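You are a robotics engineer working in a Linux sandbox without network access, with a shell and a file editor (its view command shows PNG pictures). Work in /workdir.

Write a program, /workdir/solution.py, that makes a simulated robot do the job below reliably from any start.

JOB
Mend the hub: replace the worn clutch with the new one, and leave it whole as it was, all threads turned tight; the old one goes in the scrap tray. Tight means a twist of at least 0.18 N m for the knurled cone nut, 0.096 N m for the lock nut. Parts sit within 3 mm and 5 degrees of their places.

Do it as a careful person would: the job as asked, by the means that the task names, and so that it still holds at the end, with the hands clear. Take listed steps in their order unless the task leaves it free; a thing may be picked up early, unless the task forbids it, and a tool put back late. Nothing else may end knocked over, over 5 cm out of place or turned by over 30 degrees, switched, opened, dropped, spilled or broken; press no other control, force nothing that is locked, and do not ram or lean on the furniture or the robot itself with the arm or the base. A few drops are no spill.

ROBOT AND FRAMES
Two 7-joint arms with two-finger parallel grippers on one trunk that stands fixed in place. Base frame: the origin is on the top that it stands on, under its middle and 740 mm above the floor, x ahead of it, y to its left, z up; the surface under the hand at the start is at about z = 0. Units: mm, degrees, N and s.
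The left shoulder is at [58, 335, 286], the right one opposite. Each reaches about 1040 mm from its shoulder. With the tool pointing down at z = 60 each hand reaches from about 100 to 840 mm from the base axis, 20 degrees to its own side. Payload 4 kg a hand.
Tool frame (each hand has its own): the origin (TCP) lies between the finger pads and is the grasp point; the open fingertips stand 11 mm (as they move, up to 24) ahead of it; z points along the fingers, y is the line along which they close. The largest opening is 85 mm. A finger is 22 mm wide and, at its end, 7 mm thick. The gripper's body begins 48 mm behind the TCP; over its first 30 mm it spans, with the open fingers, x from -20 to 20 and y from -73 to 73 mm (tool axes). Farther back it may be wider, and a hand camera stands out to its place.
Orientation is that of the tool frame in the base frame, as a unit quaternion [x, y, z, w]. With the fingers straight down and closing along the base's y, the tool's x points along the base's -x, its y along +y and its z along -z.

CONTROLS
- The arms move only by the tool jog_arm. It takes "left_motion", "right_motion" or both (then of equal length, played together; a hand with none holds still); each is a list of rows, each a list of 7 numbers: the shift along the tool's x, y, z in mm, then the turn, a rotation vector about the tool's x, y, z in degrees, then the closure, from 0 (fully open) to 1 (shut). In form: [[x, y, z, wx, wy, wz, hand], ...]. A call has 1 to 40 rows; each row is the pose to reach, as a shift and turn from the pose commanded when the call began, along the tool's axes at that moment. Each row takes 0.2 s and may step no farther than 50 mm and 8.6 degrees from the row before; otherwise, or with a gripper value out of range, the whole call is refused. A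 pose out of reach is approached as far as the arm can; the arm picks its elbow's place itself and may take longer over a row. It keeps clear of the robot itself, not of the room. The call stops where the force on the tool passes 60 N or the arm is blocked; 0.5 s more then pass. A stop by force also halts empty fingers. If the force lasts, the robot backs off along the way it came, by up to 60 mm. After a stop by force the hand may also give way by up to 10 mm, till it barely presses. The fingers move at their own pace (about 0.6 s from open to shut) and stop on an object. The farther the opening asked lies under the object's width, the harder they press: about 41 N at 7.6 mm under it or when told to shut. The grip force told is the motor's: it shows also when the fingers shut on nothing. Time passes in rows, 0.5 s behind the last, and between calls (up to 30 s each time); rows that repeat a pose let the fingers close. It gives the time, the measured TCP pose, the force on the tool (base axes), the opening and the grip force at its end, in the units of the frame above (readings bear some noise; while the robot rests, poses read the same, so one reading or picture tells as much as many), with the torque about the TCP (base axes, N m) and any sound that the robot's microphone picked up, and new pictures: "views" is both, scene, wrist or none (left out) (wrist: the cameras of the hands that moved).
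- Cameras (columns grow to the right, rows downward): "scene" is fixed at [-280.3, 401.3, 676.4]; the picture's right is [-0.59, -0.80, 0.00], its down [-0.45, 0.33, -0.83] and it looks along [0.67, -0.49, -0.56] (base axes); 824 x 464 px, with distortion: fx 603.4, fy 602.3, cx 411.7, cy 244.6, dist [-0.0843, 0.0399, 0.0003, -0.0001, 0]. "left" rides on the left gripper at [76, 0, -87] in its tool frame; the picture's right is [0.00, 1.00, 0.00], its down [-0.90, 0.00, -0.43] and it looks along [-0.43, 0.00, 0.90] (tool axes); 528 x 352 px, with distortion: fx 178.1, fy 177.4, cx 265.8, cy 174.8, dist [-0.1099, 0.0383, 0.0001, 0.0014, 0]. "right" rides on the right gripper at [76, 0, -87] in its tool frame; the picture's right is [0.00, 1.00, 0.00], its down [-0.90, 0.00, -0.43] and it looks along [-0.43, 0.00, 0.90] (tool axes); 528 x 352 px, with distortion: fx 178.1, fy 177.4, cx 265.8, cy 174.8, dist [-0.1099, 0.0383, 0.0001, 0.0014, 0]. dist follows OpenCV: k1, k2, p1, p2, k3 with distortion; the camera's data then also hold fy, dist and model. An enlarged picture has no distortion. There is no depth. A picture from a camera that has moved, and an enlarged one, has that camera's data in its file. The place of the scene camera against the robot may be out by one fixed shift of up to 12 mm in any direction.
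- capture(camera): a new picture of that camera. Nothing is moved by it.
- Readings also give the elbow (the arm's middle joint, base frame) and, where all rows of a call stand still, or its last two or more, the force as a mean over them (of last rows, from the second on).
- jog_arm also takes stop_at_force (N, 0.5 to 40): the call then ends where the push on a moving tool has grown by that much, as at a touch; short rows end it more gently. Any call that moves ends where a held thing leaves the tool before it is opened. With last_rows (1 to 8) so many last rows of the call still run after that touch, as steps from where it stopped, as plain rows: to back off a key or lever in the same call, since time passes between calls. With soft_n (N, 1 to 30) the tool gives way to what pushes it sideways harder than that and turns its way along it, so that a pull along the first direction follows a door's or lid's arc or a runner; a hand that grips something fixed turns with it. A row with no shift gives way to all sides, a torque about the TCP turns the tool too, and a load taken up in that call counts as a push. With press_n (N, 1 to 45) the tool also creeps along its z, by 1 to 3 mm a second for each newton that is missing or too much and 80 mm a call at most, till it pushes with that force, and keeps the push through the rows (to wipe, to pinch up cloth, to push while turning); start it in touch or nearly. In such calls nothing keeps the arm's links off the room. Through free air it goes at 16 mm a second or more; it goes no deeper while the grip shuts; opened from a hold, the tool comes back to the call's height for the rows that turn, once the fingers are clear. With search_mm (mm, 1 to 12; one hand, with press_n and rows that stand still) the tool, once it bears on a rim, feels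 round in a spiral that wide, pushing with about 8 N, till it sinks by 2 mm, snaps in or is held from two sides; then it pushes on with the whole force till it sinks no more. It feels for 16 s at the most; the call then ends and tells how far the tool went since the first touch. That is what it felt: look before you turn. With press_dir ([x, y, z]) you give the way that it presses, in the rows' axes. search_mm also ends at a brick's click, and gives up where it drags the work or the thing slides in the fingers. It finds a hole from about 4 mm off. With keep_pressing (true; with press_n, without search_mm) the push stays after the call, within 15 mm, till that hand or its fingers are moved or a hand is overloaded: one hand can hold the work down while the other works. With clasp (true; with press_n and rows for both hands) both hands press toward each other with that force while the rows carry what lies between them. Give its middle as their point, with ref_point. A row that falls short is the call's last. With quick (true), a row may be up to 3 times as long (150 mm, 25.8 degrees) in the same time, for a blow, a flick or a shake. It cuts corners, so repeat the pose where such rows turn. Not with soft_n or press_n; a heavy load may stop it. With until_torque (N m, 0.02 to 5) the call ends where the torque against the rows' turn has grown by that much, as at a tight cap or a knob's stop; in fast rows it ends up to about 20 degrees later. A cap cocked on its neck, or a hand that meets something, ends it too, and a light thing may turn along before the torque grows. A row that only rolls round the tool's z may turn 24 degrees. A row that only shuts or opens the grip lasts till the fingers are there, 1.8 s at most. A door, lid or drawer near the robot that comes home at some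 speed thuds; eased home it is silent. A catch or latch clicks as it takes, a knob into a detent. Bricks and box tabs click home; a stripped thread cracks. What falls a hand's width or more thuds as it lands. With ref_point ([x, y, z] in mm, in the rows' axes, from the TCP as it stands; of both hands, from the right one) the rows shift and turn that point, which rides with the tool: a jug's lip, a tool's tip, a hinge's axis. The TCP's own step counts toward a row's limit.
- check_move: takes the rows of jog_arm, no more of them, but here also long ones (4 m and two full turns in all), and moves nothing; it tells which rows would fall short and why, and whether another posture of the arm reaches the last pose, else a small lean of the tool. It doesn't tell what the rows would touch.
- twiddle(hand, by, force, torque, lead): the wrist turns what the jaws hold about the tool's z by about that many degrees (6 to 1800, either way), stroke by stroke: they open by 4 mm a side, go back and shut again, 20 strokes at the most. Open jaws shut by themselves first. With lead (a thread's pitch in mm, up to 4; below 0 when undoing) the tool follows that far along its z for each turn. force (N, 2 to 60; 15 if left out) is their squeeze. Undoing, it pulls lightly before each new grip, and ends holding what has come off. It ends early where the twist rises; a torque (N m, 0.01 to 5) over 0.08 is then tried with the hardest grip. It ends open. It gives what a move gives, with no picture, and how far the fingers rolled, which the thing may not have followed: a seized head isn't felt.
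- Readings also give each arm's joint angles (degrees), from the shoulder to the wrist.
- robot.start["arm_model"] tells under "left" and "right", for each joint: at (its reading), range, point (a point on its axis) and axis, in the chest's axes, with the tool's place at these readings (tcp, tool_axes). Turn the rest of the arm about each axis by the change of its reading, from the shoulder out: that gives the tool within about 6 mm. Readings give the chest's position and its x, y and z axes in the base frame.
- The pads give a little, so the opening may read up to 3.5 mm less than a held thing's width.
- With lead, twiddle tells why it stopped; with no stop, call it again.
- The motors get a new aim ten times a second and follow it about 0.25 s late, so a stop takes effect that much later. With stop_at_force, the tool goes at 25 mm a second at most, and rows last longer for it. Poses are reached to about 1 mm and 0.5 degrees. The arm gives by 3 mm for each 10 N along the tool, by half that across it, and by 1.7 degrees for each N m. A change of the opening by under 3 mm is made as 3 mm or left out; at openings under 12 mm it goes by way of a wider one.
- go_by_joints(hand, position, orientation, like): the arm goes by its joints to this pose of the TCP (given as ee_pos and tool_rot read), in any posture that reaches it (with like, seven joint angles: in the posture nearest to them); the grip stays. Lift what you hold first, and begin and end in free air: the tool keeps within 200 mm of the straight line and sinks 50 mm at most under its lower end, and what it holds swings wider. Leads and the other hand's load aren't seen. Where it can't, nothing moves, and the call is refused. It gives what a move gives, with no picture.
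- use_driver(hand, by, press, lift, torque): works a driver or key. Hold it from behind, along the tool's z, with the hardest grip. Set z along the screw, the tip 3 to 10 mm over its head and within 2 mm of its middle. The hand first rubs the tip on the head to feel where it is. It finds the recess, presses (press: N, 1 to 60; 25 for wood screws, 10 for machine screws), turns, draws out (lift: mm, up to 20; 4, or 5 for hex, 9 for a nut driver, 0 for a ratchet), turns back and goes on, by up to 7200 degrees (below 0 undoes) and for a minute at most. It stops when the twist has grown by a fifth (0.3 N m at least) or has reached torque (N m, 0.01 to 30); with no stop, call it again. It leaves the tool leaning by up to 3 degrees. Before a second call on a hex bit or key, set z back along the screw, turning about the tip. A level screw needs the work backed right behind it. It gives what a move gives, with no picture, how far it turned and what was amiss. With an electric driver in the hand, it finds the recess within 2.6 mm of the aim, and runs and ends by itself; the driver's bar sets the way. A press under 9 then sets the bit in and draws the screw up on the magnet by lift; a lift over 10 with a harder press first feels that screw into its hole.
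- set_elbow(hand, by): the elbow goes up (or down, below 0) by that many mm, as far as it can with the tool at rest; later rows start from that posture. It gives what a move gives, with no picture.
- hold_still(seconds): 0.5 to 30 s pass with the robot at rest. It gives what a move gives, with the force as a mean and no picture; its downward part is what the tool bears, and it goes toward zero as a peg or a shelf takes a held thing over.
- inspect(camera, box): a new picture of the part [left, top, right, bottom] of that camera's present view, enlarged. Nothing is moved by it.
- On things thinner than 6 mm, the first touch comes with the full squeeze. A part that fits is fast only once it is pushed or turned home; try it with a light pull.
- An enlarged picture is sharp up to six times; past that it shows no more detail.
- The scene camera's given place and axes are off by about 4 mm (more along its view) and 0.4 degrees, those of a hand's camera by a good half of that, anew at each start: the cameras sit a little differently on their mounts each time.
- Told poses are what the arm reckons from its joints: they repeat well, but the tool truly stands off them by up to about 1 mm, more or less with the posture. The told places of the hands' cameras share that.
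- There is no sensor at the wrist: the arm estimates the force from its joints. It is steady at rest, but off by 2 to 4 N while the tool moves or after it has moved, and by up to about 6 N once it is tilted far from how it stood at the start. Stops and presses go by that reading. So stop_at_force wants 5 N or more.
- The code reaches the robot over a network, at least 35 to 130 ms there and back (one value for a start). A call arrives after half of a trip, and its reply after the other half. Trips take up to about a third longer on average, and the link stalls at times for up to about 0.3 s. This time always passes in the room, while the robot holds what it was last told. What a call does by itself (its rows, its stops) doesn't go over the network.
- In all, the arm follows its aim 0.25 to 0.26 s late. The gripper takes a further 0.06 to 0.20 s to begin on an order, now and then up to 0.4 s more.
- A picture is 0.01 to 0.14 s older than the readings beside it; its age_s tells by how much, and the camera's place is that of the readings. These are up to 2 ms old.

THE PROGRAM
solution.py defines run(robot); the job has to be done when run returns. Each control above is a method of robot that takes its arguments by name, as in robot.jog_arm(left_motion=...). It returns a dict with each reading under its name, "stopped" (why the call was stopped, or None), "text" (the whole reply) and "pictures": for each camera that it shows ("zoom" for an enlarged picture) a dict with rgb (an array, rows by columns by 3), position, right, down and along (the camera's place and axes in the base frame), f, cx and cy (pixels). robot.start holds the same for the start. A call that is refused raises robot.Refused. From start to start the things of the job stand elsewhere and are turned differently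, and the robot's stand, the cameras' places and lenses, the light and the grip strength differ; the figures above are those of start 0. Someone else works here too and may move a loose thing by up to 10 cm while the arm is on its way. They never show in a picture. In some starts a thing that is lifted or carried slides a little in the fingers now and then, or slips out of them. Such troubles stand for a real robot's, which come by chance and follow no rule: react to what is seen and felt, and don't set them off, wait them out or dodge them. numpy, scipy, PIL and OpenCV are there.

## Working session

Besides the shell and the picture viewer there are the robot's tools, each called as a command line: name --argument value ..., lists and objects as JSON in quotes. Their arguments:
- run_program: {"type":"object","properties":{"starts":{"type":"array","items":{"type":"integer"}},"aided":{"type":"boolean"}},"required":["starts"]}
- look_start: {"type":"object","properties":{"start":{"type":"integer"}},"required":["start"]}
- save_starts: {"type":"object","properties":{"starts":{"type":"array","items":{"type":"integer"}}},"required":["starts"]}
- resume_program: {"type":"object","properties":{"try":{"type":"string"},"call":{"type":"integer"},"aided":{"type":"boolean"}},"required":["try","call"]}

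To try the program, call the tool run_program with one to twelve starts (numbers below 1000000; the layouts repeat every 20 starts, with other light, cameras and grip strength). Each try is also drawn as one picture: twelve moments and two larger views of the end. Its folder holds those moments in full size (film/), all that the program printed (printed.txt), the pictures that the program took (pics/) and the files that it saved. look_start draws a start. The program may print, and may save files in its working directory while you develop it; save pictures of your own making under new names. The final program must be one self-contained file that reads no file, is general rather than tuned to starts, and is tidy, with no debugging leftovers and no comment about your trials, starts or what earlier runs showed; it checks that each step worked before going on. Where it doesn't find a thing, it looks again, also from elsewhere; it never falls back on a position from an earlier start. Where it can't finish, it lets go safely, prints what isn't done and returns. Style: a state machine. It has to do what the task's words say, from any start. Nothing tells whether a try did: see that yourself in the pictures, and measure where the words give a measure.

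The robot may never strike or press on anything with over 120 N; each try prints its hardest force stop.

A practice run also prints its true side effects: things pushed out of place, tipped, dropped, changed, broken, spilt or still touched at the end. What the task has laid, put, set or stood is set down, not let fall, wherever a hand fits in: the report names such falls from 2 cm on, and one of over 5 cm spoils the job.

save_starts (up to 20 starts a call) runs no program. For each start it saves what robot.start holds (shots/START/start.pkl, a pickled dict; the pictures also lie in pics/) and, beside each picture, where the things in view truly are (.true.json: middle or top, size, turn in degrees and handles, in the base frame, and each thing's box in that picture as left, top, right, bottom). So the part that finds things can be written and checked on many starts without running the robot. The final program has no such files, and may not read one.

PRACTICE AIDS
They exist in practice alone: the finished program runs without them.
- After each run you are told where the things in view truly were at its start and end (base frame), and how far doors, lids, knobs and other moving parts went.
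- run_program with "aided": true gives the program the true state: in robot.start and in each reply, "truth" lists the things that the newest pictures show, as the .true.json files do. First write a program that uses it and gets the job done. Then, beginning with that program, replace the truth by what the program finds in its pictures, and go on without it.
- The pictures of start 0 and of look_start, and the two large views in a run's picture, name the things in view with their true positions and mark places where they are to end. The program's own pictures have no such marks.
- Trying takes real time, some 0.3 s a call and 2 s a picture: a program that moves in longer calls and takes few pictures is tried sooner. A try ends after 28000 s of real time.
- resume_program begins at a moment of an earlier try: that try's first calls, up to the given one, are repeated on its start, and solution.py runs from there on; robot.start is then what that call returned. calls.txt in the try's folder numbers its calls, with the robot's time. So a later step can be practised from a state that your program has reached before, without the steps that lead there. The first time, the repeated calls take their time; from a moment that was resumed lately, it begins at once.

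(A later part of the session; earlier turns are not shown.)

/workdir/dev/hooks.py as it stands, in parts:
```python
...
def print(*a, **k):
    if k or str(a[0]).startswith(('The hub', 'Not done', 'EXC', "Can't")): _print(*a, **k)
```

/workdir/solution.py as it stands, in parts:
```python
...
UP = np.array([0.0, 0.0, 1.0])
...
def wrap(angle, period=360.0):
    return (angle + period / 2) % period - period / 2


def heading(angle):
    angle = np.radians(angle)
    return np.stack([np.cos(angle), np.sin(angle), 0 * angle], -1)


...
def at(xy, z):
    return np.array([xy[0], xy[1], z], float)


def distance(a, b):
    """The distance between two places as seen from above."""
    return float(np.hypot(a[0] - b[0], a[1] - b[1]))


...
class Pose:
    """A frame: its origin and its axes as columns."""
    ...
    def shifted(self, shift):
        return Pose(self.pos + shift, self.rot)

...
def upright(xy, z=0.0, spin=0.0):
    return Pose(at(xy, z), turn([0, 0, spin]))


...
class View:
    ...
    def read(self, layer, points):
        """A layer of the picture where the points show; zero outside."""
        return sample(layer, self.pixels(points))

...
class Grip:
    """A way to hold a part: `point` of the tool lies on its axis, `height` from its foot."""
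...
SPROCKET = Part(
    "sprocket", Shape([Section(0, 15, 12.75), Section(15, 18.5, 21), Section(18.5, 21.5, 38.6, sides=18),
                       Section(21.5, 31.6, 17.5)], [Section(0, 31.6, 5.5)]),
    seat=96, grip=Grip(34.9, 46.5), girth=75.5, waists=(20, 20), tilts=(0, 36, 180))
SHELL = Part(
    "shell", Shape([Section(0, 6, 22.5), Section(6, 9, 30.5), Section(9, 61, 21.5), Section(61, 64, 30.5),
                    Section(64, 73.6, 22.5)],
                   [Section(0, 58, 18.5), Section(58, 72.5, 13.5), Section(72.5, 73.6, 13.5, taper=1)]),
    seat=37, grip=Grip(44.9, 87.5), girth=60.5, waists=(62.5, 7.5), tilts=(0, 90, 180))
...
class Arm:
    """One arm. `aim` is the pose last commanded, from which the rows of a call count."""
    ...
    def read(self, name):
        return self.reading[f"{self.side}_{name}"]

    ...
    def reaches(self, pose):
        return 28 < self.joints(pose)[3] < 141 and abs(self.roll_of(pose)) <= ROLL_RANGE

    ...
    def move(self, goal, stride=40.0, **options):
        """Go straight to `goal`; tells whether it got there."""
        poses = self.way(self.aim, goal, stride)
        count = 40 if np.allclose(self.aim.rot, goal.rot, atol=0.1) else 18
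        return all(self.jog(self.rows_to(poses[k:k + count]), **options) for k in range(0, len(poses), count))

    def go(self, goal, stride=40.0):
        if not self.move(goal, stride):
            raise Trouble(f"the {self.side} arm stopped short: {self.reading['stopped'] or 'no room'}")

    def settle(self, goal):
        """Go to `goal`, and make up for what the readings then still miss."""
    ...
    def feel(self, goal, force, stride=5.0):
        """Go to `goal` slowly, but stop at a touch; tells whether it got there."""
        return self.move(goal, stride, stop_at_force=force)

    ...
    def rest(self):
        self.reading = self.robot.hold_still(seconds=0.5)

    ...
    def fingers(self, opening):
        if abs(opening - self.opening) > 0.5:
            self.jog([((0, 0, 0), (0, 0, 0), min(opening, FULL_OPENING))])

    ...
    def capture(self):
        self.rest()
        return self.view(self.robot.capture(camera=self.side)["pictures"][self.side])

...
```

```bash
cd /workdir && cat dev/hooks.py dev/data.py dev/sum.sh dev/tr.sh dev/ed.py; ls runs; df -h . | tail -1
```

```text
# ======== DEV HOOKS (not in the final program)
import pickle as _pk, traceback as _tb, random as _rd
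np.set_printoptions(precision=1, suppress=True, linewidth=200)
_LOG = open('log.txt', 'a'); _REC = []; _G = {'n': 0, 'truth': {}, 't': 0, 'drops': {}}
_NAMES = {'lock nut': 'lock nut', 'cone nut': 'knurled cone nut', 'sprocket': 'sprocket driver', 'shell': 'hub shell', 'new clutch': 'clutch', 'worn clutch': 'worn clutch'}
_CFG = dict(drop=0.0, per_part=2, offset=0.0)
#CFG
def _log(*a): print(*a, file=_LOG, flush=True)
def _truths(r):
    T = {}
    for cam in ('scene', 'right'): r.capture(camera=cam); T.update(_G['truth'])
    return T
class _Robot:
    def __init__(s, r): s.r = r; s.start = r.start; s.Refused = r.Refused
    def __getattr__(s, name):
        f = getattr(s.r, name)
        def call(**kw):
            _G['n'] += 1
            job = _G.get('job'); rows = kw.get('right_motion')
            if name == 'jog_arm' and rows and job.bench.held and job.arm.loaded and not job.regrip or name == 'jog_arm' and rows and job.bench.held and _G.get('state') == 'put_on':
                part = job.bench.held; step = job.arm.aim.rot @ rows[-1][:3]
                if np.hypot(*step[:2]) > 60 and _G['drops'].get(part, 0) < _CFG['per_part'] and _rd.random() < _CFG['drop']:
                    _G['drops'][part] = _G['drops'].get(part, 0) + 1
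                    k = _rd.randrange(len(rows)); rows = [list(r) for r in (rows + rows[-1:] * 3)[:k + 3]]
                    for r in rows[k:]: r[6] = max(0, 1 - (job.arm.width + 16) / 85)
                    kw['right_motion'] = rows; _log('  INJECT drop', part.name, k)
            try: r = f(**kw)
            except s.Refused as e: _log(f"  #{_G['n']} REFUSED {name}", str(e)[:200]); raise
            _G['t'] = r.get('t', _G['t'])
            if name in ('inspect', 'capture'):
                _G['truth'] = {t['name']: t for t in r.get('truth', []) if 'centre' in t}
                for p in r['pictures'].values(): p['call'] = _G['n']
            elif name == 'check_move':
                if 'every row' not in r['text']: _log(f"  #{_G['n']} check", r['text'][27:130])
            elif name != 'hold_still':
                h = 'left' if 'left_motion' in kw or kw.get('hand') == 'left' else 'right'
                ex = [l for l in r['text'].split('\n') if not l.startswith(('left', 'right', 'chest', 't:'))]
                R = Rotation.from_quat(r[h + '_tool_rot']).as_matrix(); q = r[h + '_joint angles']
                _log(f"  #{_G['n']} {name[:3]}{len(kw.get(h + '_motion', []))} t={r['t']:.0f} p={np.array(r[h + '_ee_pos'])} yaw={yaw_of(R):.0f} ln={np.degrees(np.arctan2(R[2, 0], -R[2, 2])):.1f} F={np.array(r[h + '_force']).round().astype(int)} w={r[h + '_width']} g={r[h + '_grip_force']:.0f} q3567={[round(q[i]) for i in (2, 4, 5, 6)]} ez={r[h + '_elbow'][2]:.0f}", ' | '.join(ex).replace('(right hand)', '').replace('the force on the tool changed by as much as was asked; the commanded pose now lies on the row', 'TOUCH ').replace("'s line, as far along as the tool got", '')[:400])
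            return r
        return call
_vi = View.__init__
def _view_init(s, picture, mount=None): _vi(s, picture, mount); s.call = picture.get('call')
View.__init__ = _view_init
_refine = refine
def refine(view, shape, guess, spread, blinds=(), axes=np.eye(3)):
    pose, match = _refine(view, shape, guess, spread, blinds, axes)
    part = next((p for p in (*MENDED, WORN_CLUTCH) if p.shape is shape), None)
    if part:
        t = _G['truth'].get(_NAMES[part.name]); b = _G['job'].bench; mid = pose.place(shape.middle)
        kind = 'held' if b.held is part else 'hub' if b.on_hub(pose) else 'table'
        ex = ''
        if kind == 'held':
            h = b.arm.pose.inverse(); m0 = b.hold.place(shape.middle); ex = f"seen-hold={h.place(mid) - m0} pitch={rotvec_of((h * pose).rot @ b.hold.rot.T)[1]:.1f}"
            if t: ex += f" true-hold={h.place(t['centre']) - m0}"
        _log(f"   #{view.call} SEE {part.name} {kind} m={match:.2f} {mid} tilt={pose.tilt:.0f} az={pose.spin if pose.on_end else bearing(pose.axis):.0f}", f"err={mid - t['centre']} ttilt={t.get('tilt')} tyaw={t.get('yaw')}" if t else '', ex)
        _REC.append(dict(call=view.call, part=part.name, kind=kind, pos=pose.pos, rot=pose.rot, match=match, truth=t, truths=dict(_G['truth']), cam=(view.pose.pos, view.pose.rot), covered=np.packbits(view.covered), tool=(b.arm.pose.pos, b.arm.pose.rot), width=b.arm.width, hub=b.hub, hold=(b.hold.pos, b.hold.rot) if b.held else None, state=_G.get('state')))
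    return pose, match
_st = Bench.sight_tray
def _sight_tray(s, near):
    ok = _st(s, near); t = _G['truth'].get('scrap tray')
    _log(f"   TRAY {ok} {s.tray and s.tray.pos}", f"err={s.tray.pos[:2] - t['centre'][:2]}" if t and ok else ''); return ok
Bench.sight_tray = _sight_tray
_cal = Bench.calibrate
def _calibrate(s, sights):
    r = _cal(s, sights); _log('   CAL', r, s.hub, r and (s.arm.mount.pos, rotvec_of(s.arm.mount.rot) * 10)); return r
Bench.calibrate = _calibrate
_odd = Bench.odd_spots
def _odd_spots(s, part, since):
    r = _odd(s, part, since); _log('   ODD', part.name, since, [p[:2].astype(int).tolist() for p in r[:8]])
    _pk.dump(dict(views=[(v.call, v.pose.pos, v.pose.rot, np.packbits(v.covered)) for v, _ in s.table.views], since=since, part=part.name, hub=s.hub, brake=s.brake_arm, tray=(s.tray.pos, s.tray.rot), places={p.name: (q.pos, q.rot) for p, q in s.places.items()}, truth=_G.get('lost')), open(f"odd{_G['n']}.pkl", 'wb'))
    return r
Bench.odd_spots = _odd_spots
_app = Bench.approach
def _approach(s, ranked, height):
    r = _app(s, ranked, height)
    if ranked: _log(f"   APPROACH n={len(ranked)} got={next((k for k, p in enumerate(ranked) if p is r), None)}")
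    return r
Bench.approach = _approach
def _wrap(name):
    f = getattr(Job, name)
    def g(s, *a, **k):
        _G['state'] = name
        _log(f"STATE {name} #{_G['n']} t={_G['t']:.0f} stack={len(s.stack)} held={s.bench.held.name if s.bench.held else None}")
        if name == 'search_for' and 'truth' in s.robot.start and s.stack and len(s.missing) and next(iter(s.missing.values())) is not None or name == 'search_for' and 'truth' in s.robot.start and not s.stack:
            part = next(iter(s.missing)); s.robot.hold_still(seconds=1.0); t = _G['lost'] = _truths(s.robot).get(_NAMES[part.name])
            _log('  LOST', part.name, 'near', s.missing[part], 'truth', t and (t['centre'], t['tilt'], t['yaw']))
        try: return f(s, *a, **k)
        except (Trouble, s.robot.Refused) as e:
            _log('TROUBLE', name, e)
            if 'truth' in s.robot.start and 'left the fingers' not in str(e):
                T = _truths(s.robot)
                _log('  TRUTH', '; '.join(f"{k} {np.array(T[v]['centre'])} {T[v].get('tilt')}" for k, v in _NAMES.items() if v in T))
            raise
        finally: _pk.dump(_REC, open('rec.pkl', 'wb'))
    g.__name__ = name; setattr(Job, name, g)
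for _n in 'survey find_hub measure_hub find_tray unscrew take_off set_down scrap pick_up put_on screw_on recover search_for check give_up'.split():
    _wrap(_n)
if _CFG['drop']: MOST_STEPS, MOST_TROUBLES = 300, 30
def run(robot):
    _rd.seed(int(np.asarray(robot.start['pictures']['scene']['rgb']).sum()))
    job = _G['job'] = Job(_Robot(robot))
    try: job.run()
    except Exception as e:
        _log(_tb.format_exc()); print('EXC', _G.get('state'), repr(e)[:200])
_print = print
def print(*a, **k):
    if k or str(a[0]).startswith(('The hub', 'Not done', 'EXC', "Can't")): _print(*a, **k)
import glob, json, pickle, os, numpy as np, cv2
np.set_printoptions(precision=2, suppress=True, linewidth=170)
def src(*prefixes):
    g = {'__name__': 'sol'}
    import sys, types
    m = types.ModuleType('sol'); sys.modules['sol'] = m
    code = ''.join(open(f).read() for f in sorted(glob.glob('/workdir/dev/src/*.py')))
    open('/tmp/sol.py', 'w').write(code)
    exec(compile(code, '/tmp/sol.py', 'exec'), m.__dict__)
    return m
def pic(f):
    c = {k: (np.array(v) if isinstance(v, list) else v) for k, v in json.load(open(f.replace('.png', '.json'))).items()}
    c['rgb'] = cv2.imread(f)[:, :, ::-1].copy(); return c
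def truth0(start):
    d = {}
    for f in glob.glob(f'/workdir/shots/{start % 20}/pics/*.true.json'):
        for t in json.load(open(f))['things']:
            d[t['name']] = np.array(t.get('centre', t.get('top'))); d[t['name'] + ' yaw'] = t['yaw']
    return d
def mont(ims, cols, out='/workdir/pics/a.png', w=None):
    if w: ims = [cv2.resize(i, (w, int(i.shape[0]*w/i.shape[1])), interpolation=cv2.INTER_AREA) for i in ims]
    h = max(i.shape[0] for i in ims); w = max(i.shape[1] for i in ims)
    o = np.zeros((h*((len(ims)+cols-1)//cols), w*cols, 3), 'u1')
    for k, i in enumerate(ims): o[k//cols*h:k//cols*h+i.shape[0], k%cols*w:k%cols*w+i.shape[1]] = i
    cv2.imwrite(out, o[:, :, ::-1])
def draw(S, view, shape, pose, im=None, k=2, col=(0,255,0), blinds=()):
    if im is None: im = cv2.resize(view.rgb, None, fx=k, fy=k, interpolation=cv2.INTER_CUBIC)
    s = S.Sighting(view, shape, pose, blinds)
    if len(s.points):
        _,_,m = s.match(pose, 2)
        for u,q in zip(s.pixels(pose), m): cv2.circle(im, tuple(int(round(v*16)) for v in (u+0.5)*k-0.5), 20, col if q>0.5 else (255,0,255), -1, cv2.LINE_AA, 4)
    return im
def picmap(run):
    calls=[int(l.split()[0].strip(':.')) for l in open(f'/workdir/runs/{run}/calls.txt') if 'inspect' in l or 'capture' in l]
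    pics=sorted((f for f in glob.glob(f'/workdir/runs/{run}/pics/*.png') if not os.path.basename(f).startswith('000')), key=lambda f:int(os.path.basename(f).split('_')[0]))
    assert len(calls)==len(pics),(len(calls),len(pics))
    return dict(zip(calls,pics))
def recs(S,run):
    M=picmap(run); R=pickle.load(open(f'/workdir/runs/{run}/rec.pkl','rb'))
    for r in R: r['file']=M.get(r['call']); r['pose']=S.Pose(r['pos'],r['rot']); r['run']=run
    return R
def view_of(S,r):
    v=S.View(pic(r['file'])); v.pose=S.Pose(*r['cam']); v.covered=np.unpackbits(r['covered'])[:v.covered.size].reshape(v.covered.shape); return v
#!/bin/bash
# compact story of a run: states, injections, slips, losses, identifications
for r in "$@"; do echo "== $r"; python3 - $r <<'P'
import sys,re
out=[];last=None;best=None
def flush():
    global best
    if best: out.append(best[1]); best=None
state=None
for l in open(sys.argv[1]+'/log.txt'):
    l=l.rstrip()
    m=re.match(r'STATE (\w+) #(\d+)',l)
    if m:
        flush(); state=m[1]
        if state!='recover': out.append(state[:7]+'#'+m[2])
    elif 'INJECT' in l: out.append('[inj '+l.split('drop ')[1]+']')
    elif 'left the tool' in l: out.append('[SLIP '+re.search(r'p=\[.*?\]',l)[0].replace('  ',' ')+']')
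    elif l.startswith('TROUBLE') and 'left the fingers' not in l: out.append('!'+l.split(' ',2)[2]+'!')
    elif 'LOST' in l: out.append('\n  '+re.sub(r'\s+',' ',l))
    elif 'SEE' in l and state=='search_for':
        m=re.search(r'#(\d+) SEE (.*) \w+ m=([\d.-]+) (\[.*?\]) (tilt=\d+)',l); k=m[1]
        if best and best[2]!=k: flush()
        if not best or float(m[3])>best[0]: best=(float(m[3]),f"<#{k} {m[3]} {m[5][5:]}>",k)
    elif 'Traceback' in l or 'REFUSED' in l: out.append(l)
flush()
s=' '.join(out); s=re.sub(r'(\w+#\d+ (![^!]*!) )(\w+#\d+ \2 )+',r'\1... ',s); print(s)
P
done
#!/bin/bash
# usage: tr.sh runs/014_start21 [lines before] [max troubles]
grep -m ${3:-2} -B ${2:-6} -A 1 "^TROUBLE" $1/log.txt | cut -c1-${4:-260}
def edit(p,*pairs):
    p='/workdir/dev/src/'+p if '/' not in p else p
    s=open(p).read()
    for a,b in pairs:
        assert s.count(a)==1,(p,a,s.count(a))
        s=s.replace(a,b)
    open(p,'w').write(s)
def between(p,start,end,new):
    p='/workdir/dev/src/'+p if '/' not in p else p
    s=open(p).read(); assert s.count(start)==1,(start,s.count(start)); i=s.index(start); j=s.index(end,i+len(start))
    open(p,'w').write(s[:i]+new+s[j:])
002_start6
003_start6
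004_start6
005_start6
006_start6
007_start6
008_start6
009_start6
010_start0
010_start3
011_start12
011_start13
011_start15
011_start17
011_start19
011_start4
011_start5
011_start7
012_start20
012_start21
013_start20
014_start20
014_start21
014_start24
014_start25
014_start27
014_start33
014_start37
014_start38
015_start33
015_start37
016_start26
016_start31
016_start33
016_start37
/dev/vda        252G  2.3G   79G   3% /
```

```bash
cd /workdir && dev/sum.sh runs/016_start26 runs/016_start31 runs/016_start33 runs/016_start37 | cut -c1-1500; ls runs/016_start*/odd*.pkl
```

```text
== runs/016_start26
survey#0 find_hu#15 measure#20 find_tr#36 search_#43 <#48 0.49 0> unscrew#48 take_of#67 set_dow#78 [inj lock nut 2] search_#84 
   LOST lock nut near [330.1 10.2 0. ] truth ([299.0, 70.0, 10.0], 90, -160.0) <#92 0.05 90> <#114 0.41 90> unscrew#114 take_of#133 set_dow#144 take_of#155 set_dow#165 take_of#175 [SLIP p=[209.9 99.9 242.1]] take_of#189 [SLIP p=[210.7 99.9 152. ]] take_of#202 set_dow#212 take_of#222 scrap#232 pick_up#245 put_on#261 pick_up#274 [SLIP p=[331. 199. 113.3]] search_#291 
   LOST shell near [331.2 199.5 0. ] truth ([330.0, 198.0, 37.0], 0, -52.0) <#299 0.64 0> pick_up#299 put_on#311 [inj shell 2] take_of#317 !the shell isn't on the hub! search_#327 
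   LOST shell near [230.1 116.9 0. ] truth ([427.0, 146.0, 37.0], 180, -110.0) <#352 0.25 90> <#356 0.14 90> <#361 0.08 90> <#366 0.24 90> <#371 0.08 90> <#376 0.28 90> <#398 0.26 90> <#405 0.22 90> <#410 0.09 90> <#414 0.08 90> <#419 0.24 90> <#423 0.27 90> <#457 0.23 90> <#464 0.16 90> <#469 0.08 90> <#474 0.24 90> <#481 0.08 90> give_up#481
== runs/016_start31
survey#0 find_hu#15 measure#20 find_tr#36 search_#43 <#48 0.50 0> unscrew#48 take_of#68 set_dow#79 [inj lock nut 3] search_#85 
   LOST lock nut near [236.8 211.5 0. ] truth ([200.0, 179.0, 10.0], 90, -30.0) <#93 0.12 90> <#115 0.24 90> <#119 0.87 90> unscrew#119 take_of#138 set_dow#149 take_of#160 set_dow#171 take_of#181 set_dow#192 [inj shell 15] take_of#197 !the shell isn't on the hub! search_#208 
   LOST shell near [249.3 110.1 0. ] truth ([281.0, 158.0, 31.0], 90, -61.0) <#216 0.18 90> <#238 0.17 90> <#242 0.22 90> <#246 0.47 90> take_of#246 scrap#256 [inj worn clutch 7] search_#261 
   LOST worn clutch near [ 195.4 -191.1 0. ] truth ([241.0, -133.0, 16.0], 90, 139.0) <#269 0.22 90> <#291 0.46 90> pick_up#291 scrap#305 !the hand can't get to the scrap tray! ... give_up#407 set_dow#409
== runs/016_start33
survey#0 find_hu#15 measure#20 find_tr#36 search_#43 <#48 0.21 107> <#52 0.24 90> <#56 0.55 0> unscrew#56 take_of#76 set_dow#88 unscrew#99 take_of#118 set_dow#130 take_of#141 set_dow#151 take_of#161 set_dow#171 take_of#181 scrap#191 pick_up#204 put_on#217 pick_up#230 put_on#243 [inj shell 3] search_#249 
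   LOST shell near [284. 124.9 0. ] truth ([260.0, -49.0, 30.0], 90, 36.0) <#257 0.11 90> <#279 0.14 90> <#283 0.25 90> <#287 0.26 90> <#291 0.25 90> <#295 0.13 90> <#299 0.34 90> pick_up#299 search_#306 
   LOST shell near [598.1 17. 30.5] truth ([260.0, -49.0, 30.0], 90, 36.0) <#314 0.13 90> <#336 0.14 0> <#340 0.22 90> <#344 0.22 90> <#348 0.18 90> <#352 0.29 90> <#356 0.22 90> <#379 0.23 90> <#383 0.24 90> <#390 0.14 0> <#394 0.34 90> pick_up#394 search_#400 
   LOST shell near [ 506.9 -121. 30.5] truth ([260.0, -49.0, 30.0], 90, 36.0) <#410 0.18 90> <#435 0.30 90> pick_up#435 search_#441 
   LOST shell near [499.5 115.6 29.8] truth ([260.0, -49.0, 30.0], 90, 36.0) <#449 0.25 90> <#471 0.20 90> <#475 0.15 0> <#479 0.33 90> pick_up#479 search_#485 
   LOST shell near [615.8 19.8 30.5] truth ([260.0, -49.0, 30.0], 90, 36.0) <#493 0.17 90> <#515 0.14 0> <#519 0.18 90> <#523 0.14 180> <#527 0.21 90> <#531 0.35 90> pick_up#531 search_#537 
   LOST shell near [ 506.4 -121.4 30.5] truth ([260.0, -49.0, 30.0], 90, 36.0) <#547 0.18 90> <#575 0.29 90> <#579 0.15 180> <#583 0.22 90> <#589 0.12 90> <#595 0.25 90> <#617 0.14 90> <#622 0.23 90> <#626 0.16 90> <#630 0.32 90> pick_up#630 search_#637 
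   LOST shell near [ 514.8 -119.9 30.5] truth ([260.0, -49.0, 30.0], 90, 36.0) <#647 0.18 90> <#675 0.22 90> <#679 0.14 180> <#683 0.21 90> <#687 0.23 90> <#691 0.16 90> <#713 0.14 90> <#718 0.19 90> <#722 0.12 0> <#726 0.32 90> pick_up#726 search_#732 
   LOST shell near [ 514.8 -120. 30.5] truth ([260.0, -49.0, 30.0], 90, 36.0) <#742 0.18 90> <#767 0.16 90> <#771 0.20 90> <#775 0.23 90> <#779 0.14 0> <#786 0.11 90> <#812 0.13 90> <#817 0.31 90> pick_up#817 search_#824 
   LOST shell near [ 514.9 -119.9 30.5] truth ([260.0, -49.0, 30.0], 90, 36.0) <#834 0.16 90> <#862 0.29 90> <#866 0.13 180> <#870 0.21 90> <#876 0.11 90> <#882 0.26 90> <#904 0.14 90> <#909 0.32 90> pick_up#909 search_#916 
   LOST shell near [ 514.9 -120.2 30.5] truth ([260.0, -49.0, 30.0], 90, 36.0) <#926 0.18 90> <#954 0.16 90> <#958 0.25 90> <#962 0.23 90> <#966 0.13 180> <#972 0.14 90> <#995 0.13 90> <#1000 0.32 90> pick_up#1000 search_#1006 
   LOST shell near [ 515.2 -120.2 30.5] truth ([260.0, -49.0, 30.0], 90, 36.0) <#1016 0.18 90> <#1044 0.29 90> <#1048 0.13 0> <#1052 0.22 90> <#1056 0.26 90> <#1060 0.15 90> <#1082 0.14 90> <#1087 0.14 90> <#1091 0.19 90> <#1095 0.31 90> pick_up#1095 search_#1102 
   LOST shell near [ 533.7 -117.3 30.5] truth ([260.0, -49.0, 30.0], 90, 36.0) <#1112 0.33 90> pick_up#1112 !the hand can't get at the shell! ... give_up#1226
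== runs/016_start37
survey#0 find_hu#15 measure#20 find_tr#36 search_#43 <#48 0.20 0> <#55 0.20 0> <#61 0.50 0> unscrew#61 take_of#81 set_dow#92 unscrew#103 take_of#122 set_dow#133 [inj cone nut 0] take_of#139 set_dow#149 take_of#160 set_dow#171 take_of#181 set_dow#192 take_of#202 scrap#212 [inj worn clutch 5] search_#221 
   LOST worn clutch near [ 271.1 -212.8 0. ] truth ([229.0, -219.0, 12.0], 0, 96.0) <#231 0.22 107> <#253 0.19 107> <#257 0.71 0> pick_up#257 scrap#269 [inj worn clutch 4] search_#275 
   LOST worn clutch near [ 290.2 -282.7 0. ] truth ([293.0, -283.0, 16.0], 0, 48.0) <#285 0.76 0> pick_up#285 put_on#304 pick_up#317 put_on#329 pick_up#342 put_on#355 pick_up#368 put_on#381 screw_o#395 pick_up#428 put_on#441 screw_o#455 check#482
runs/016_start26/odd109.pkl
runs/016_start26/odd347.pkl
runs/016_start26/odd393.pkl
runs/016_start26/odd43.pkl
runs/016_start26/odd451.pkl
runs/016_start31/odd110.pkl
runs/016_start31/odd233.pkl
runs/016_start31/odd286.pkl
runs/016_start31/odd43.pkl
runs/016_start33/odd1037.pkl
runs/016_start33/odd1077.pkl
runs/016_start33/odd274.pkl
runs/016_start33/odd331.pkl
runs/016_start33/odd374.pkl
runs/016_start33/odd429.pkl
runs/016_start33/odd43.pkl
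runs/016_start33/odd466.pkl
runs/016_start33/odd510.pkl
runs/016_start33/odd568.pkl
runs/016_start33/odd612.pkl
runs/016_start33/odd668.pkl
runs/016_start33/odd708.pkl
runs/016_start33/odd761.pkl
runs/016_start33/odd807.pkl
runs/016_start33/odd855.pkl
runs/016_start33/odd899.pkl
runs/016_start33/odd947.pkl
runs/016_start33/odd990.pkl
runs/016_start37/odd248.pkl
runs/016_start37/odd43.pkl
```

View /workdir/start0/pics/000_scene.png

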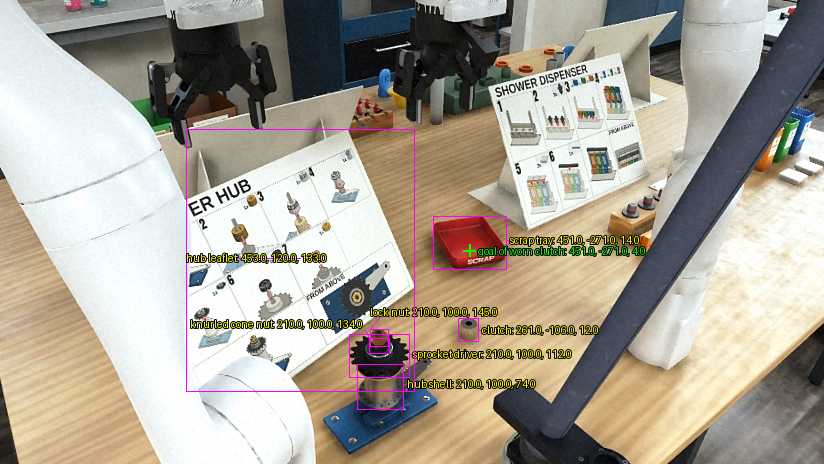

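```bash
cd /workdir && for r in runs/016_start26; do grep -n -B4 -A1 "left the tool" $r/log.txt | cut -c1-330; done; echo; for r in runs/014_start* runs/016_start3*; do echo $r $(grep -E "w=4[345]\.[0-9] g=[2-5][0-9]" $r/log.txt | sed -E 's/.*(w=[0-9.]+ g=[0-9]+).*/\1/' | head -8 | tr '\n' ';'); done; grep -h -B3 "left the tool" runs/012_start21/log.txt runs/014_start21/log.txt | cut -c1-250
```

```text
167-   APPROACH n=24 got=0
168-   #182 SEE shell hub m=0.52 [210.5  99.8  73.6] tilt=0 az=0 err=[ 0.5 -0.2 -0.4] ttilt=0 tyaw=-90.0 
169-  #183 jog4 t=357 p=[210.1  99.5 124.4] yaw=10 ln=-0.1 F=[ 2 -1  1] w=63.1 g=0 q3567=[-3, 2, 48, -62] ez=644 
170-  #185 jog1 t=360 p=[210.2  99.8 124.7] yaw=10 ln=-0.1 F=[3 0 1] w=44.4 g=31 q3567=[-3, 2, 48, -62] ez=644 
171:  #186 jog26 t=365 p=[209.9  99.9 242.1] yaw=10 ln=-0.1 F=[2 0 0] w=35.1 g=0 q3567=[-4, 1, 67, -62] ez=673 heard: thud | stopped in row 24 : the held thing left the tool; the commanded pose is now the measured one
172-TROUBLE take_off the part has left the fingers
--
180-   APPROACH n=24 got=0
181-   #195 SEE shell hub m=0.52 [210.7 100.2  73.4] tilt=0 az=0 err=[ 0.7  0.2 -0.6] ttilt=0 tyaw=-98.0 
182-  #196 jog4 t=373 p=[211.   99.4 124.2] yaw=10 ln=-0.1 F=[2 0 2] w=63.1 g=0 q3567=[-3, 2, 48, -62] ez=644 
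183-  #198 jog1 t=376 p=[211.   99.7 124.5] yaw=10 ln=-0.1 F=[2 1 2] w=44.0 g=30 q3567=[-3, 2, 48, -62] ez=644 
184:  #199 jog26 t=377 p=[210.7  99.9 152. ] yaw=10 ln=-0.1 F=[3 0 2] w=35.1 g=0 q3567=[-4, 2, 52, -62] ez=653 stopped in row 6 : the held thing left the tool; the commanded pose is now the measured one
185-TROUBLE take_off the part has left the fingers
--
261-   #282 SEE shell table m=0.56 [330.8 198.8  36.5] tilt=0 az=40 err=[ 0.8 -0.2 -0.5] ttilt=0 tyaw=-49.0 
262-  #283 jog2 t=492 p=[330.9 198.2 117.1] yaw=50 ln=0.1 F=[ 2 -1  2] w=62.9 g=0 q3567=[-2, 1, 63, -14] ez=568 
263-  #285 jog7 t=495 p=[330.8 198.3  86.7] yaw=50 ln=0.2 F=[2 0 2] w=62.9 g=0 q3567=[-2, 1, 59, -14] ez=556 
264-  #287 jog1 t=497 p=[330.7 198.3  87.5] yaw=50 ln=0.1 F=[1 0 2] w=44.4 g=33 q3567=[-2, 1, 60, -14] ez=556 
265:  #288 jog6 t=499 p=[331.  199.  113.3] yaw=50 ln=0.2 F=[ 2 -1  0] w=34.9 g=0 q3567=[-2, 1, 63, -14] ez=566 stopped in row 6 : the held thing left the tool; the commanded pose is now the measured one
266-TROUBLE pick_up the part has left the fingers

runs/014_start20 w=44.9 g=33;w=44.9 g=33;w=44.9 g=33;w=44.9 g=33;w=44.9 g=34;w=44.9 g=33;w=44.9 g=32;w=44.9 g=33;
runs/014_start21
runs/014_start24 w=44.6 g=27;w=44.6 g=27;w=44.6 g=27;w=44.6 g=27;w=44.6 g=27;w=44.6 g=27;w=44.6 g=27;w=44.6 g=27;
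runs/014_start25 w=44.4 g=38;w=44.4 g=38;w=44.4 g=38;w=44.4 g=38;w=44.4 g=39;w=44.0 g=39;w=44.0 g=38;w=44.0 g=39;
runs/014_start27 w=44.4 g=28;w=44.4 g=29;w=44.4 g=29;w=44.4 g=28;w=44.4 g=28;w=44.0 g=29;w=44.0 g=28;w=44.0 g=29;
runs/014_start33 w=44.4 g=32;w=44.4 g=31;w=44.4 g=31;w=44.4 g=31;w=44.4 g=32;w=44.4 g=31;w=44.4 g=32;w=44.4 g=32;
runs/014_start37 w=44.5 g=39;w=44.5 g=39;w=44.5 g=39;w=44.5 g=39;w=44.5 g=38;w=44.5 g=39;
runs/014_start38 w=44.3 g=33;w=44.3 g=34;w=44.3 g=33;w=44.3 g=33;w=44.3 g=34;w=43.9 g=33;w=44.3 g=27;w=44.3 g=28;
runs/016_start31 w=44.5 g=36;w=44.5 g=36;
runs/016_start33 w=44.9 g=36;w=44.9 g=37;w=44.9 g=37;w=44.9 g=37;w=44.9 g=37;w=44.9 g=38;w=44.9 g=38;w=44.9 g=38;
runs/016_start37 w=44.5 g=35;w=44.5 g=35;w=44.5 g=35;w=44.5 g=35;w=44.0 g=35;w=44.0 g=35;w=44.0 g=35;w=44.0 g=35;
  #141 jog2 t=296 p=[210.9  51.9 123.7] yaw=80 ln=0.2 F=[ 1.1 -0.1  2.6] w=60.8 g=0 q1=57 q7=1  
  #142 jog1 t=298 p=[211.   52.2 124.1] yaw=80 ln=0.3 F=[0.8 0.4 2.4] w=44.1 g=38 q1=57 q7=1  
   #143 SEE shell held m=0.57 [210.8  50.8  72.6] tilt=0.3 spin=0 err=[ 0.8  0.8 -1.4] ttilt=0 tyaw=-90.0 hold[-0.7  0.  50.3] seen-hold=[-0.5 -0.2  1.2] pitch=[ 0.1  0.2 -0. ] true-hold=[-1.5 -0.8 -0.2]
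  #144 jog26 t=301 p=[210.9  52.5 178.7] yaw=80 ln=0.1 F=[0.1 0.1 1.8] w=34.0 g=0 q1=56 q7=3 stopped in row 12 (right hand): the held thing left the tool; the commanded pose is now the measured one stopped in row 12 (right hand): the held thing left 
--
  #127 jog14 t=273 p=[210.6  52.2 212.7] yaw=80 ln=0.2 F=[-0.8  1.  -0.7] w=34.4 g=31 q1=53 q7=3 
STATE set_down #127 t=273 stack=2 held=sprocket
  #129 jog2 t=274 p=[210.7  52.3 262.6] yaw=80 ln=0.2 F=[-0.1  0.8  0.3] w=34.4 g=31 q1=52 q7=4 
  #130 jog6 t=276 p=[241.3 253.3 261.6] yaw=80 ln=0.1 F=[-0.1  0.8  0.6] w=26.0 g=0 q1=66 q7=1 heard: thud | stopped in row 6 : the held thing left the tool; the commanded pose is now the measured one
```

```bash
cd /workdir && for r in runs/016_start26 runs/014_start21 runs/012_start21 runs/016_start31 runs/016_start33 runs/016_start37; do echo == $r; grep "held m=" $r/log.txt | awk '{k=$1; if(k!=p) print; p=k}' | sed -E 's/\[[-0-9. ]+\] tilt.*ttilt/ ttilt/' | cut -c1-170; done; cat runs/016_start26/printed.txt | head -20; ls runs/016_start26
```

```text
== runs/016_start26
   #150 SEE cone nut held m=0.45  ttilt=0 tyaw=95.0 seen-hold=[-0.4  0.1  1.1] pitch=2.2 true-hold=[-0.5  0.3 -0.3]
   #170 SEE sprocket held m=0.53  ttilt=0 tyaw=-110.0 seen-hold=[-0.5 -0.2  1.2] pitch=-0.6 true-hold=[-1.1  0.1 -0.2]
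   #217 SEE shell held m=0.55  ttilt=0 tyaw=-49.0 seen-hold=[-0.7  1.1  0.6] pitch=-0.2 true-hold=[-1.3  0.2 -0.3]
   #240 SEE worn clutch held m=0.73  ttilt=0 tyaw=-155.0 seen-hold=[-1.3 -0.7  0.2] pitch=-0.7 true-hold=[-1.5 -0.2 -1. ]
   #266 SEE new clutch held m=0.52  ttilt=0 tyaw=70.0 seen-hold=[ 0.6  0.8 -1. ] pitch=-0.3 true-hold=[ 0.1  0.  -0.6]
== runs/014_start21
   #75 SEE lock nut held m=0.85  ttilt=0 tyaw=31.0 hold[ 1.6 -0.  21.1] seen-hold=[ 0.7  0.1 -0.3] pitch=[ 0.   0.1 -0.9] true-hold=[-1.1  0.1  0. ]
   #82 SEE lock nut held m=0.82  ttilt=0 tyaw=40.0 hold[ 1.6 -0.  21.1] seen-hold=[ 0.1  0.1 -1.6] pitch=[ 0.  -0.5 -0.3] true-hold=[-0.4 -0.4 -2.4]
   #104 SEE cone nut held m=0.43  ttilt=1 tyaw=3.0 hold[ 1.6  0.  19.9] seen-hold=[-0.3 -0.1  1.5] pitch=[0.  2.5 0. ] true-hold=[-1.1 -0.   0. ]
   #111 SEE cone nut held m=0.47  ttilt=0 tyaw=-11.0 hold[ 1.6  0.  19.9] seen-hold=[0.1 0.2 0.2] pitch=[ 0.   2.1 -0. ] true-hold=[-0.5 -0.4  0. ]
   #126 SEE sprocket held m=0.55  ttilt=0 tyaw=-90.0 hold[-1.8 -0.  30.7] seen-hold=[-0.2  0.5  0.8] pitch=[-0.1  0.  -0.1] true-hold=[-1.1 -0.3 -0.2]
== runs/012_start21
   #65 SEE lock nut held m=0.84  ttilt=1 tyaw=31.0 hold[ 1.7  0.  21.6] seen-hold=[ 0.3 -0.2 -0.3] pitch=[ 0.  -0.4 -0.4] true-hold=[-1.6 -0.2  0. ]
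   #68 SEE lock nut held m=0.80  ttilt=0 tyaw=31.0 hold[ 1.7  0.  21.6] seen-hold=[-0.1 -0.  -0.2] pitch=[-0.  -0.7 -0.4] true-hold=[-1.5  0.4 -0.2]
   #97 SEE cone nut held m=0.38  ttilt=1 tyaw=5.0 hold[ 1.7 -0.  20.2] seen-hold=[-0.  -0.4  1.1] pitch=[ 0.  2. -0.] true-hold=[-1.5 -0.3  0. ]
   #100 SEE cone nut held m=0.44  ttilt=0 tyaw=4.0 hold[ 1.7 -0.  20.2] seen-hold=[-0.   0.2  0.5] pitch=[ 0.   2.2 -0. ] true-hold=[-0.8  0.1  0.5]
   #120 SEE sprocket held m=0.55  ttilt=0 tyaw=-90.0 hold[-0.7 -0.  30.6] seen-hold=[-0.4  0.3  0.4] pitch=[-0.1 -0.3  0.1] true-hold=[-1.6 -0.7 -0.2]
   #123 SEE sprocket held m=0.65  ttilt=0 tyaw=-90.0 hold[-0.7 -0.  30.6] seen-hold=[-0.7 -0.   1. ] pitch=[-0.  -0.3  0.4] true-hold=[-1.2 -0.1  0.4]
   #143 SEE shell held m=0.57  ttilt=0 tyaw=-90.0 hold[-0.7  0.  50.3] seen-hold=[-0.5 -0.2  1.2] pitch=[ 0.1  0.2 -0. ] true-hold=[-1.5 -0.8 -0.2]
== runs/016_start31
   #155 SEE cone nut held m=0.48  ttilt=0 tyaw=94.0 seen-hold=[-0.6 -0.8  0.6] pitch=-0.5 true-hold=[-0.9  0.   0.2]
   #176 SEE sprocket held m=0.54  ttilt=0 tyaw=-150.0 seen-hold=[-1.7 -0.8  1. ] pitch=-0.7 true-hold=[-1.   0.5 -0.1]
   #414 SEE worn clutch held m=0.60  ttilt=90 tyaw=-100.0 seen-hold=[-1.3  0.7  0.5] pitch=0.7 true-hold=[-0.  -0.2  0.1]
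== runs/016_start33
   #94 SEE lock nut held m=0.81  ttilt=0 tyaw=70.0 seen-hold=[-1.   0.4 -0.1] pitch=-0.7 true-hold=[ 0.7 -0.2 -1. ]
   #136 SEE cone nut held m=0.47  ttilt=0 tyaw=51.0 seen-hold=[-0.4  0.4  0.3] pitch=-2.4 true-hold=[1.3 0.1 0.1]
   #156 SEE sprocket held m=0.53  ttilt=0 tyaw=-160.0 seen-hold=[-0.9  0.2  1.3] pitch=-0.8 true-hold=[ 0.7  0.2 -0.5]
   #176 SEE shell held m=0.61  ttilt=0 tyaw=-140.0 seen-hold=[-1.3  0.3  0.9] pitch=-0.2 true-hold=[ 0.9  0.2 -0.7]
   #199 SEE worn clutch held m=0.71  ttilt=0 tyaw=-170.0 seen-hold=[-0.4  0.1  0.9] pitch=-0.5 true-hold=[ 0.7 -0.2  0.9]
   #222 SEE new clutch held m=0.55  ttilt=0 tyaw=104.0 seen-hold=[-0.2 -1.  -0.9] pitch=-0.4 true-hold=[-1.4  0.4 -1.1]
== runs/016_start37
   #98 SEE lock nut held m=0.83  ttilt=0 tyaw=140.0 seen-hold=[0.2 0.5 0.1] pitch=-0.8 true-hold=[0.4 0.5 0. ]
   #155 SEE cone nut held m=0.44  ttilt=0 tyaw=44.0 seen-hold=[0.7 0.9 0.2] pitch=-0.8 true-hold=[1.4 1.  0. ]
   #176 SEE sprocket held m=0.55  ttilt=1 tyaw=-139.0 seen-hold=[0.4 0.4 0.7] pitch=-0.8 true-hold=[ 1.2  0.3 -0.1]
   #197 SEE shell held m=0.61  ttilt=0 tyaw=10.0 seen-hold=[ 0.7 -0.6  1.3] pitch=-0.0 true-hold=[ 0.  -0.   0.3]
   #309 SEE new clutch held m=0.56  ttilt=0 tyaw=13.0 seen-hold=[ 0.9 -0.7 -0.8] pitch=-0.3 true-hold=[-0.4 -0.6 -0.6]
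   #334 SEE shell held m=0.58  ttilt=0 tyaw=-89.0 seen-hold=[-0.7  0.3  0.4] pitch=-0.2 true-hold=[ 0.1  0.6 -0.9]
   #360 SEE sprocket held m=0.56  ttilt=0 tyaw=-90.0 seen-hold=[-1.3  0.6  0.7] pitch=-1.0 true-hold=[ 0.4  0.8 -0.8]
   #387 SEE cone nut held m=0.44  ttilt=0 tyaw=94.0 seen-hold=[-0.4  0.2  0.1] pitch=-1.1 true-hold=[ 0.4  1.  -0.1]
   #447 SEE lock nut held m=0.92  ttilt=0 tyaw=170.0 seen-hold=[0.1 0.4 0.1] pitch=-0.7 true-hold=[0.7 1.1 0.1]
set_down: the part has left the fingers
take_off: the part has left the fingers
retake: the part has left the fingers
pick_up: the part has left the fingers
put_on: the part has left the fingers
retake: the shell isn't on the hub
Can't go on: the shell isn't in sight.
Not done: the shell isn't on the hub; the sprocket isn't on the hub; the cone nut isn't on the hub; the lock nut isn't on the hub
calls.txt
film
film.png
log.txt
odd109.pkl
odd347.pkl
odd393.pkl
odd43.pkl
odd451.pkl
pics
printed.txt
rec.pkl
solution.py
```

```bash
cd /workdir && sed -n '/STATE set_down #212/,/STATE take_off #222/p' runs/016_start26/log.txt | grep -v held | cut -c1-200; grep "SEE" runs/016_start26/log.txt | grep table | grep -E "sprocket|cone nut|new clutch" | cut -c1-110 | tail -12; sed -n 255,262p runs/016_start26/calls.txt | cut -c1-150; grep -c . runs/016_start26/calls.txt; head -3 runs/016_start26/calls.txt | cut -c1-200
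```

```text
  #214 jog6 t=396 p=[330.2 199.3 253.3] yaw=50 ln=0.0 F=[ 1 -1 -2] w=44.4 g=32 q3567=[-11, 8, 84, -17] ez=596 
  #215 jog5 t=398 p=[329.6 199.6 118.7] yaw=50 ln=0.0 F=[ 2 -2 -2] w=44.4 g=32 q3567=[-10, 9, 64, -18] ez=565 
   APPROACH n=24 got=0
  #218 jog7 t=401 p=[330.  199.5  87.4] yaw=50 ln=0.2 F=[ 1 -2  4] w=44.4 g=32 q3567=[-10, 9, 60, -19] ez=553 
  #219 jog1 t=403 p=[329.8 199.3  87.5] yaw=50 ln=0.0 F=[1 0 1] w=58.8 g=0 q3567=[-10, 9, 60, -19] ez=553 
  #220 jog3 t=404 p=[330.2 199.5 154.5] yaw=50 ln=0.0 F=[ 2 -2 -1] w=58.8 g=0 q3567=[-11, 8, 69, -18] ez=577 
   #222 SEE shell table m=0.57 [330.6 198.6  36.7] tilt=0 az=40 err=[ 0.6 -0.4 -0.3] ttilt=0 tyaw=-49.0 
   #20 SEE sprocket table m=0.56 [210.8 100.2 110.8] tilt=0 az=-10 err=[ 0.8  0.2 -1.2] ttilt=0 tyaw=-90.0 
   #48 SEE new clutch table m=0.49 [368.9 107.1  12. ] tilt=0 az=-0 err=[0.9 0.1 0. ] ttilt=0 tyaw=12.0 
   #48 SEE new clutch table m=0.12 [372.4 111.3  16.3] tilt=90 az=19 err=[4.4 4.3 4.3] ttilt=0 tyaw=12.0 
   #48 SEE new clutch table m=0.16 [370.5 104.1  16.1] tilt=107 az=140 err=[ 2.5 -2.9  4.1] ttilt=0 tyaw=12.0 
   #48 SEE new clutch table m=0.42 [368.5 107.1  12. ] tilt=180 az=-180 err=[ 0.5  0.1 -0. ] ttilt=0 tyaw=12.0
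   #155 SEE cone nut table m=0.41 [330.7   9.9   6. ] tilt=0 az=-20 err=[ 0.7 -0.1 -0. ] ttilt=0 tyaw=95.0 
   #175 SEE sprocket table m=0.62 [ 259.9 -100.8   15.7] tilt=0 az=-30 err=[ 0.9  0.2 -0.3] ttilt=0 tyaw=-110.
   #253 SEE new clutch table m=0.48 [368.9 107.7  12. ] tilt=0 az=-0 err=[0.9 0.7 0. ] ttilt=0 tyaw=12.0 
255 453.6 s hold_still
256 454.5 s jog_arm
257 455.6 s hold_still
258 457.4 s jog_arm
259 458.5 s hold_still
260 459.7 s jog_arm
261 461.5 s jog_arm
262 461.6 s check_move
484
1 1.4 s jog_arm
2 10.7 s go_by_joints
3 11.4 s jog_arm
```

```bash
cd /workdir && cat > dev/exp_grip.py <<'E'

import pickle
np.set_printoptions(precision=1, suppress=True, linewidth=200)
class _R:
    def __init__(s, r):
        s.r = r; s.Refused = r.Refused
        s.start = {**pickle.load(open('/workdir/shots/6/start.pkl', 'rb')), **r.hold_still(seconds=0.5)} if False else None
    def __getattr__(s, n): return getattr(s.r, n)
def run(robot):
    r = _R(robot)
    st = dict(robot.hold_still(seconds=0.5)); st['pictures'] = robot.capture(camera='right')['pictures']
    st['arm_model'] = {'right': {'point': [[60, -330, -130], [60, -330, 0]]}}
    r.start = st
    arm = Arm(r, 'right')
    def truth(name):
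        for cam in ('right', 'scene'):
            for t in robot.capture(camera=cam)['truth']:
                if t['name'] == name: return t
    def test(label, name, part, grip, yaw, opening, rounds):
        for k in range(rounds):
            arm.go(Pose(at(arm.aim.pos, 260), arm.aim.rot)); 
            t = truth(name) or truth(name)
            if t is not None: test.last[name] = t
            t = test.last[name]
            if t['tilt'] > 10: print(label, 'toppled'); return
            pose = upright(t['centre'], 0, t['yaw'])
            y = yaw + (wrap(pose.spin - yaw, 20) if part is SPROCKET else 0)
            tool = grip.tool(pose, y); arm.fingers(opening)
            arm.go(Pose(at(tool.pos, 260), tool.rot)); arm.go(tool.shifted(60 * UP)); arm.settle(tool.shifted(25*UP)); arm.feel(tool, 12); arm.rest()
            arm.fingers(grip.width - 10); out = [f'w={arm.width}']
            for j in range(8):
                ok = arm.move(tool.shifted([0, -12 * (j % 2), 32 + 12 * (j % 2)]), stride=5 if j == 0 else 2)
                t = truth(name)
                out.append(f"{t['centre'][2] - part.shape.height / 2 - (arm.pose.pos[2] - tool.pos[2]):.0f}" + (f"/{t['tilt']}" if t['tilt'] > 1 else '') if t else '?')
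                if not arm.holds: out.append('OUT'); break
            if arm.holds: arm.feel(tool.shifted(-3 * UP), 9)
            arm.fingers(opening); print(label, ' '.join(out))
            arm.go(arm.aim.shifted(70 * UP))
    test.last = {'hub shell': dict(centre=[330, 199, 37], tilt=0, yaw=0), 'sprocket driver': dict(centre=[259, -101, 16], tilt=0, yaw=-110)}
    test('collar', 'hub shell', SHELL, SHELL.grip, 60, 63, 3)
    test('flange', 'hub shell', SHELL, Grip(60.5, 55), 60, 80, 3)
    test('body', 'hub shell', SHELL, Grip(42.8, 33, 60, (0, 0, 13)), 90, 80, 3)
    test('boss', 'sprocket driver', SPROCKET, SPROCKET.grip, 50, 53, 3)
    test('teeth', 'sprocket driver', SPROCKET, Grip(75.5, 17), 50, 85, 3)
E
cat dev/src/[0-4]*.py dev/exp_grip.py > solution.py
```

```text
(no output)
```

resume_program --try "016_start26" --call 222 --aided true

```text
start 26: the program crashed; ended at 609 s after 163 calls; force stops 0; side effects: none; picture: runs/017_start26/film.png
truly, at the start (base frame, mm): clutch middle [368.0, 107.0, 12.0], turned 12.0 degrees; hub shell middle [210.0, 100.0, 74.0], turned -90.0 degrees; sprocket driver middle [210.0, 100.0, 112.0], turned -90.0 degrees; knurled cone nut middle [210.0, 100.0, 134.0], turned -90.0 degrees; lock nut middle [210.0, 100.0, 145.0], turned -90.0 degrees; scrap tray top [430.0, -234.0, 4.0], turned -61.0 degrees; hub leaflet middle [547.0, 157.0, 133.0], turned -86.0 degrees; scrap tray middle [430.0, -234.0, 14.0], turned -61.0 degrees
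truly, at the end (base frame, mm): brake sleeve middle [210.0, 100.0, 56.0], turned -87.0 degrees; clutch middle [368.0, 107.0, 12.0], turned 12.0 degrees; hub shell middle [230.0, 225.0, 37.0], turned -45.0 degrees; sprocket driver middle [259.0, -101.0, 16.0], turned -110.0 degrees; knurled cone nut middle [330.0, 10.0, 6.0], turned 95.0 degrees; lock nut middle [299.0, 70.0, 10.0], turned -160.0 degrees; worn clutch middle [210.0, 101.0, 79.0], turned -88.0 degrees; scrap tray top [430.0, -234.0, 4.0], turned -61.0 degrees; hub leaflet middle [547.0, 157.0, 133.0], turned -86.0 degrees
collar w=44.0 -0 -1 0 -1 0 -1 -0 -1
collar w=44.0 0 -0 0 0 -0 -0 -0 0
collar w=34.4 -32 OUT
flange w=59.2 -23 -23 -24 -23 -23 -23 -23 -23
flange w=58.8 -0 1 0 -0 0 0 0 0
flange w=58.4 -0 0 -0 0 0 -0 0 1
Traceback (most recent call last):
  File "solution.py", line 843, in run
    test('body', 'hub shell', SHELL, Grip(42.8, 33, 60, (0, 0, 13)), 90, 80, 3)
    ~~~~^^^^^^^^^^^^^^^^^^^^^^^^^^^^^^^^^^^^^^^^^^^^^^^^^^^^^^^^^^^^^^^^^^^^^^^
  File "solution.py", line 830, in test
    arm.go(Pose(at(tool.pos, 260), tool.rot)); arm.go(tool.shifted(60 * UP)); arm.settle(tool.shifted(25*UP)); arm.feel(tool, 12); arm.rest()
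                                               ~~~~~~^^^^^^^^^^^^^^^^^^^^^^^
  File "solution.py", line 728, in go
    raise Trouble(f"the {self.side} arm stopped short: {self.reading['stopped'] or 'no room'}")
<run_path>.Trouble: the right arm stopped short: no room
```

```bash
cd /workdir && python3 - <<'E'
s=open('/workdir/dev/exp_grip.py').read()
i=s.index("    test('collar'")
s=s[:i]+"    test('body', 'hub shell', SHELL, Grip(42.8, 33.5, 60, (0, 0, 8)), 90, 80, 14)\n"
s=s.replace("y = yaw + (","""if grip.lean:
                ys = [y for y in range(0, 130, 5) if arm.reaches(grip.tool(pose, y))]
                yaw = max(ys, key=lambda y: min(100, min(distance(pose.pos - d * heading(y), (210, 100)) for d in range(0, 300, 10))) - abs(y - 75) * 0.1)
            y = yaw + (""")
s=s.replace("for j in range(8):","for j in range(4):").replace("32 + 12 * (j % 2)","48 + 12 * (j % 2)")
s=s.replace("arm.go(Pose(at(arm.aim.pos, 260), arm.aim.rot)); ","arm.go(Pose(at(arm.aim.pos, 260 if k == 0 else 150), arm.aim.rot))").replace("arm.go(Pose(at(tool.pos, 260), tool.rot));","arm.go(Pose(at(tool.pos, arm.aim.pos[2]), tool.rot));")
open('/workdir/dev/exp_grip.py','w').write(s)
E
cat dev/src/[0-4]*.py dev/exp_grip.py > solution.py
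```

```text
(no output)
```

resume_program --try "016_start26" --call 222 --aided true

```text
start 26: the program ran to its end; ended at 461 s after 45 calls; force stops 0; side effects: none; picture: runs/018_start26/film.png
truly, at the start (base frame, mm): clutch middle [368.0, 107.0, 12.0], turned 12.0 degrees; hub shell middle [210.0, 100.0, 74.0], turned -90.0 degrees; sprocket driver middle [210.0, 100.0, 112.0], turned -90.0 degrees; knurled cone nut middle [210.0, 100.0, 134.0], turned -90.0 degrees; lock nut middle [210.0, 100.0, 145.0], turned -90.0 degrees; scrap tray top [430.0, -234.0, 4.0], turned -61.0 degrees; hub leaflet middle [547.0, 157.0, 133.0], turned -86.0 degrees; scrap tray middle [430.0, -234.0, 14.0], turned -61.0 degrees
truly, at the end (base frame, mm): brake sleeve middle [210.0, 100.0, 56.0], turned -87.0 degrees; clutch middle [368.0, 107.0, 12.0], turned 12.0 degrees; hub shell middle [316.0, 228.0, 31.0], turned 18.0 degrees; sprocket driver middle [259.0, -101.0, 16.0], turned -110.0 degrees; knurled cone nut middle [330.0, 10.0, 6.0], turned 95.0 degrees; lock nut middle [299.0, 70.0, 10.0], turned -160.0 degrees; worn clutch middle [210.0, 101.0, 79.0], turned -88.0 degrees; hub leaflet middle [547.0, 157.0, 133.0], turned -86.0 degrees
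body w=43.5 0 0 -0 0
body w=43.5 -16/30 -16/30 -15/30 -16/30
body toppled
```

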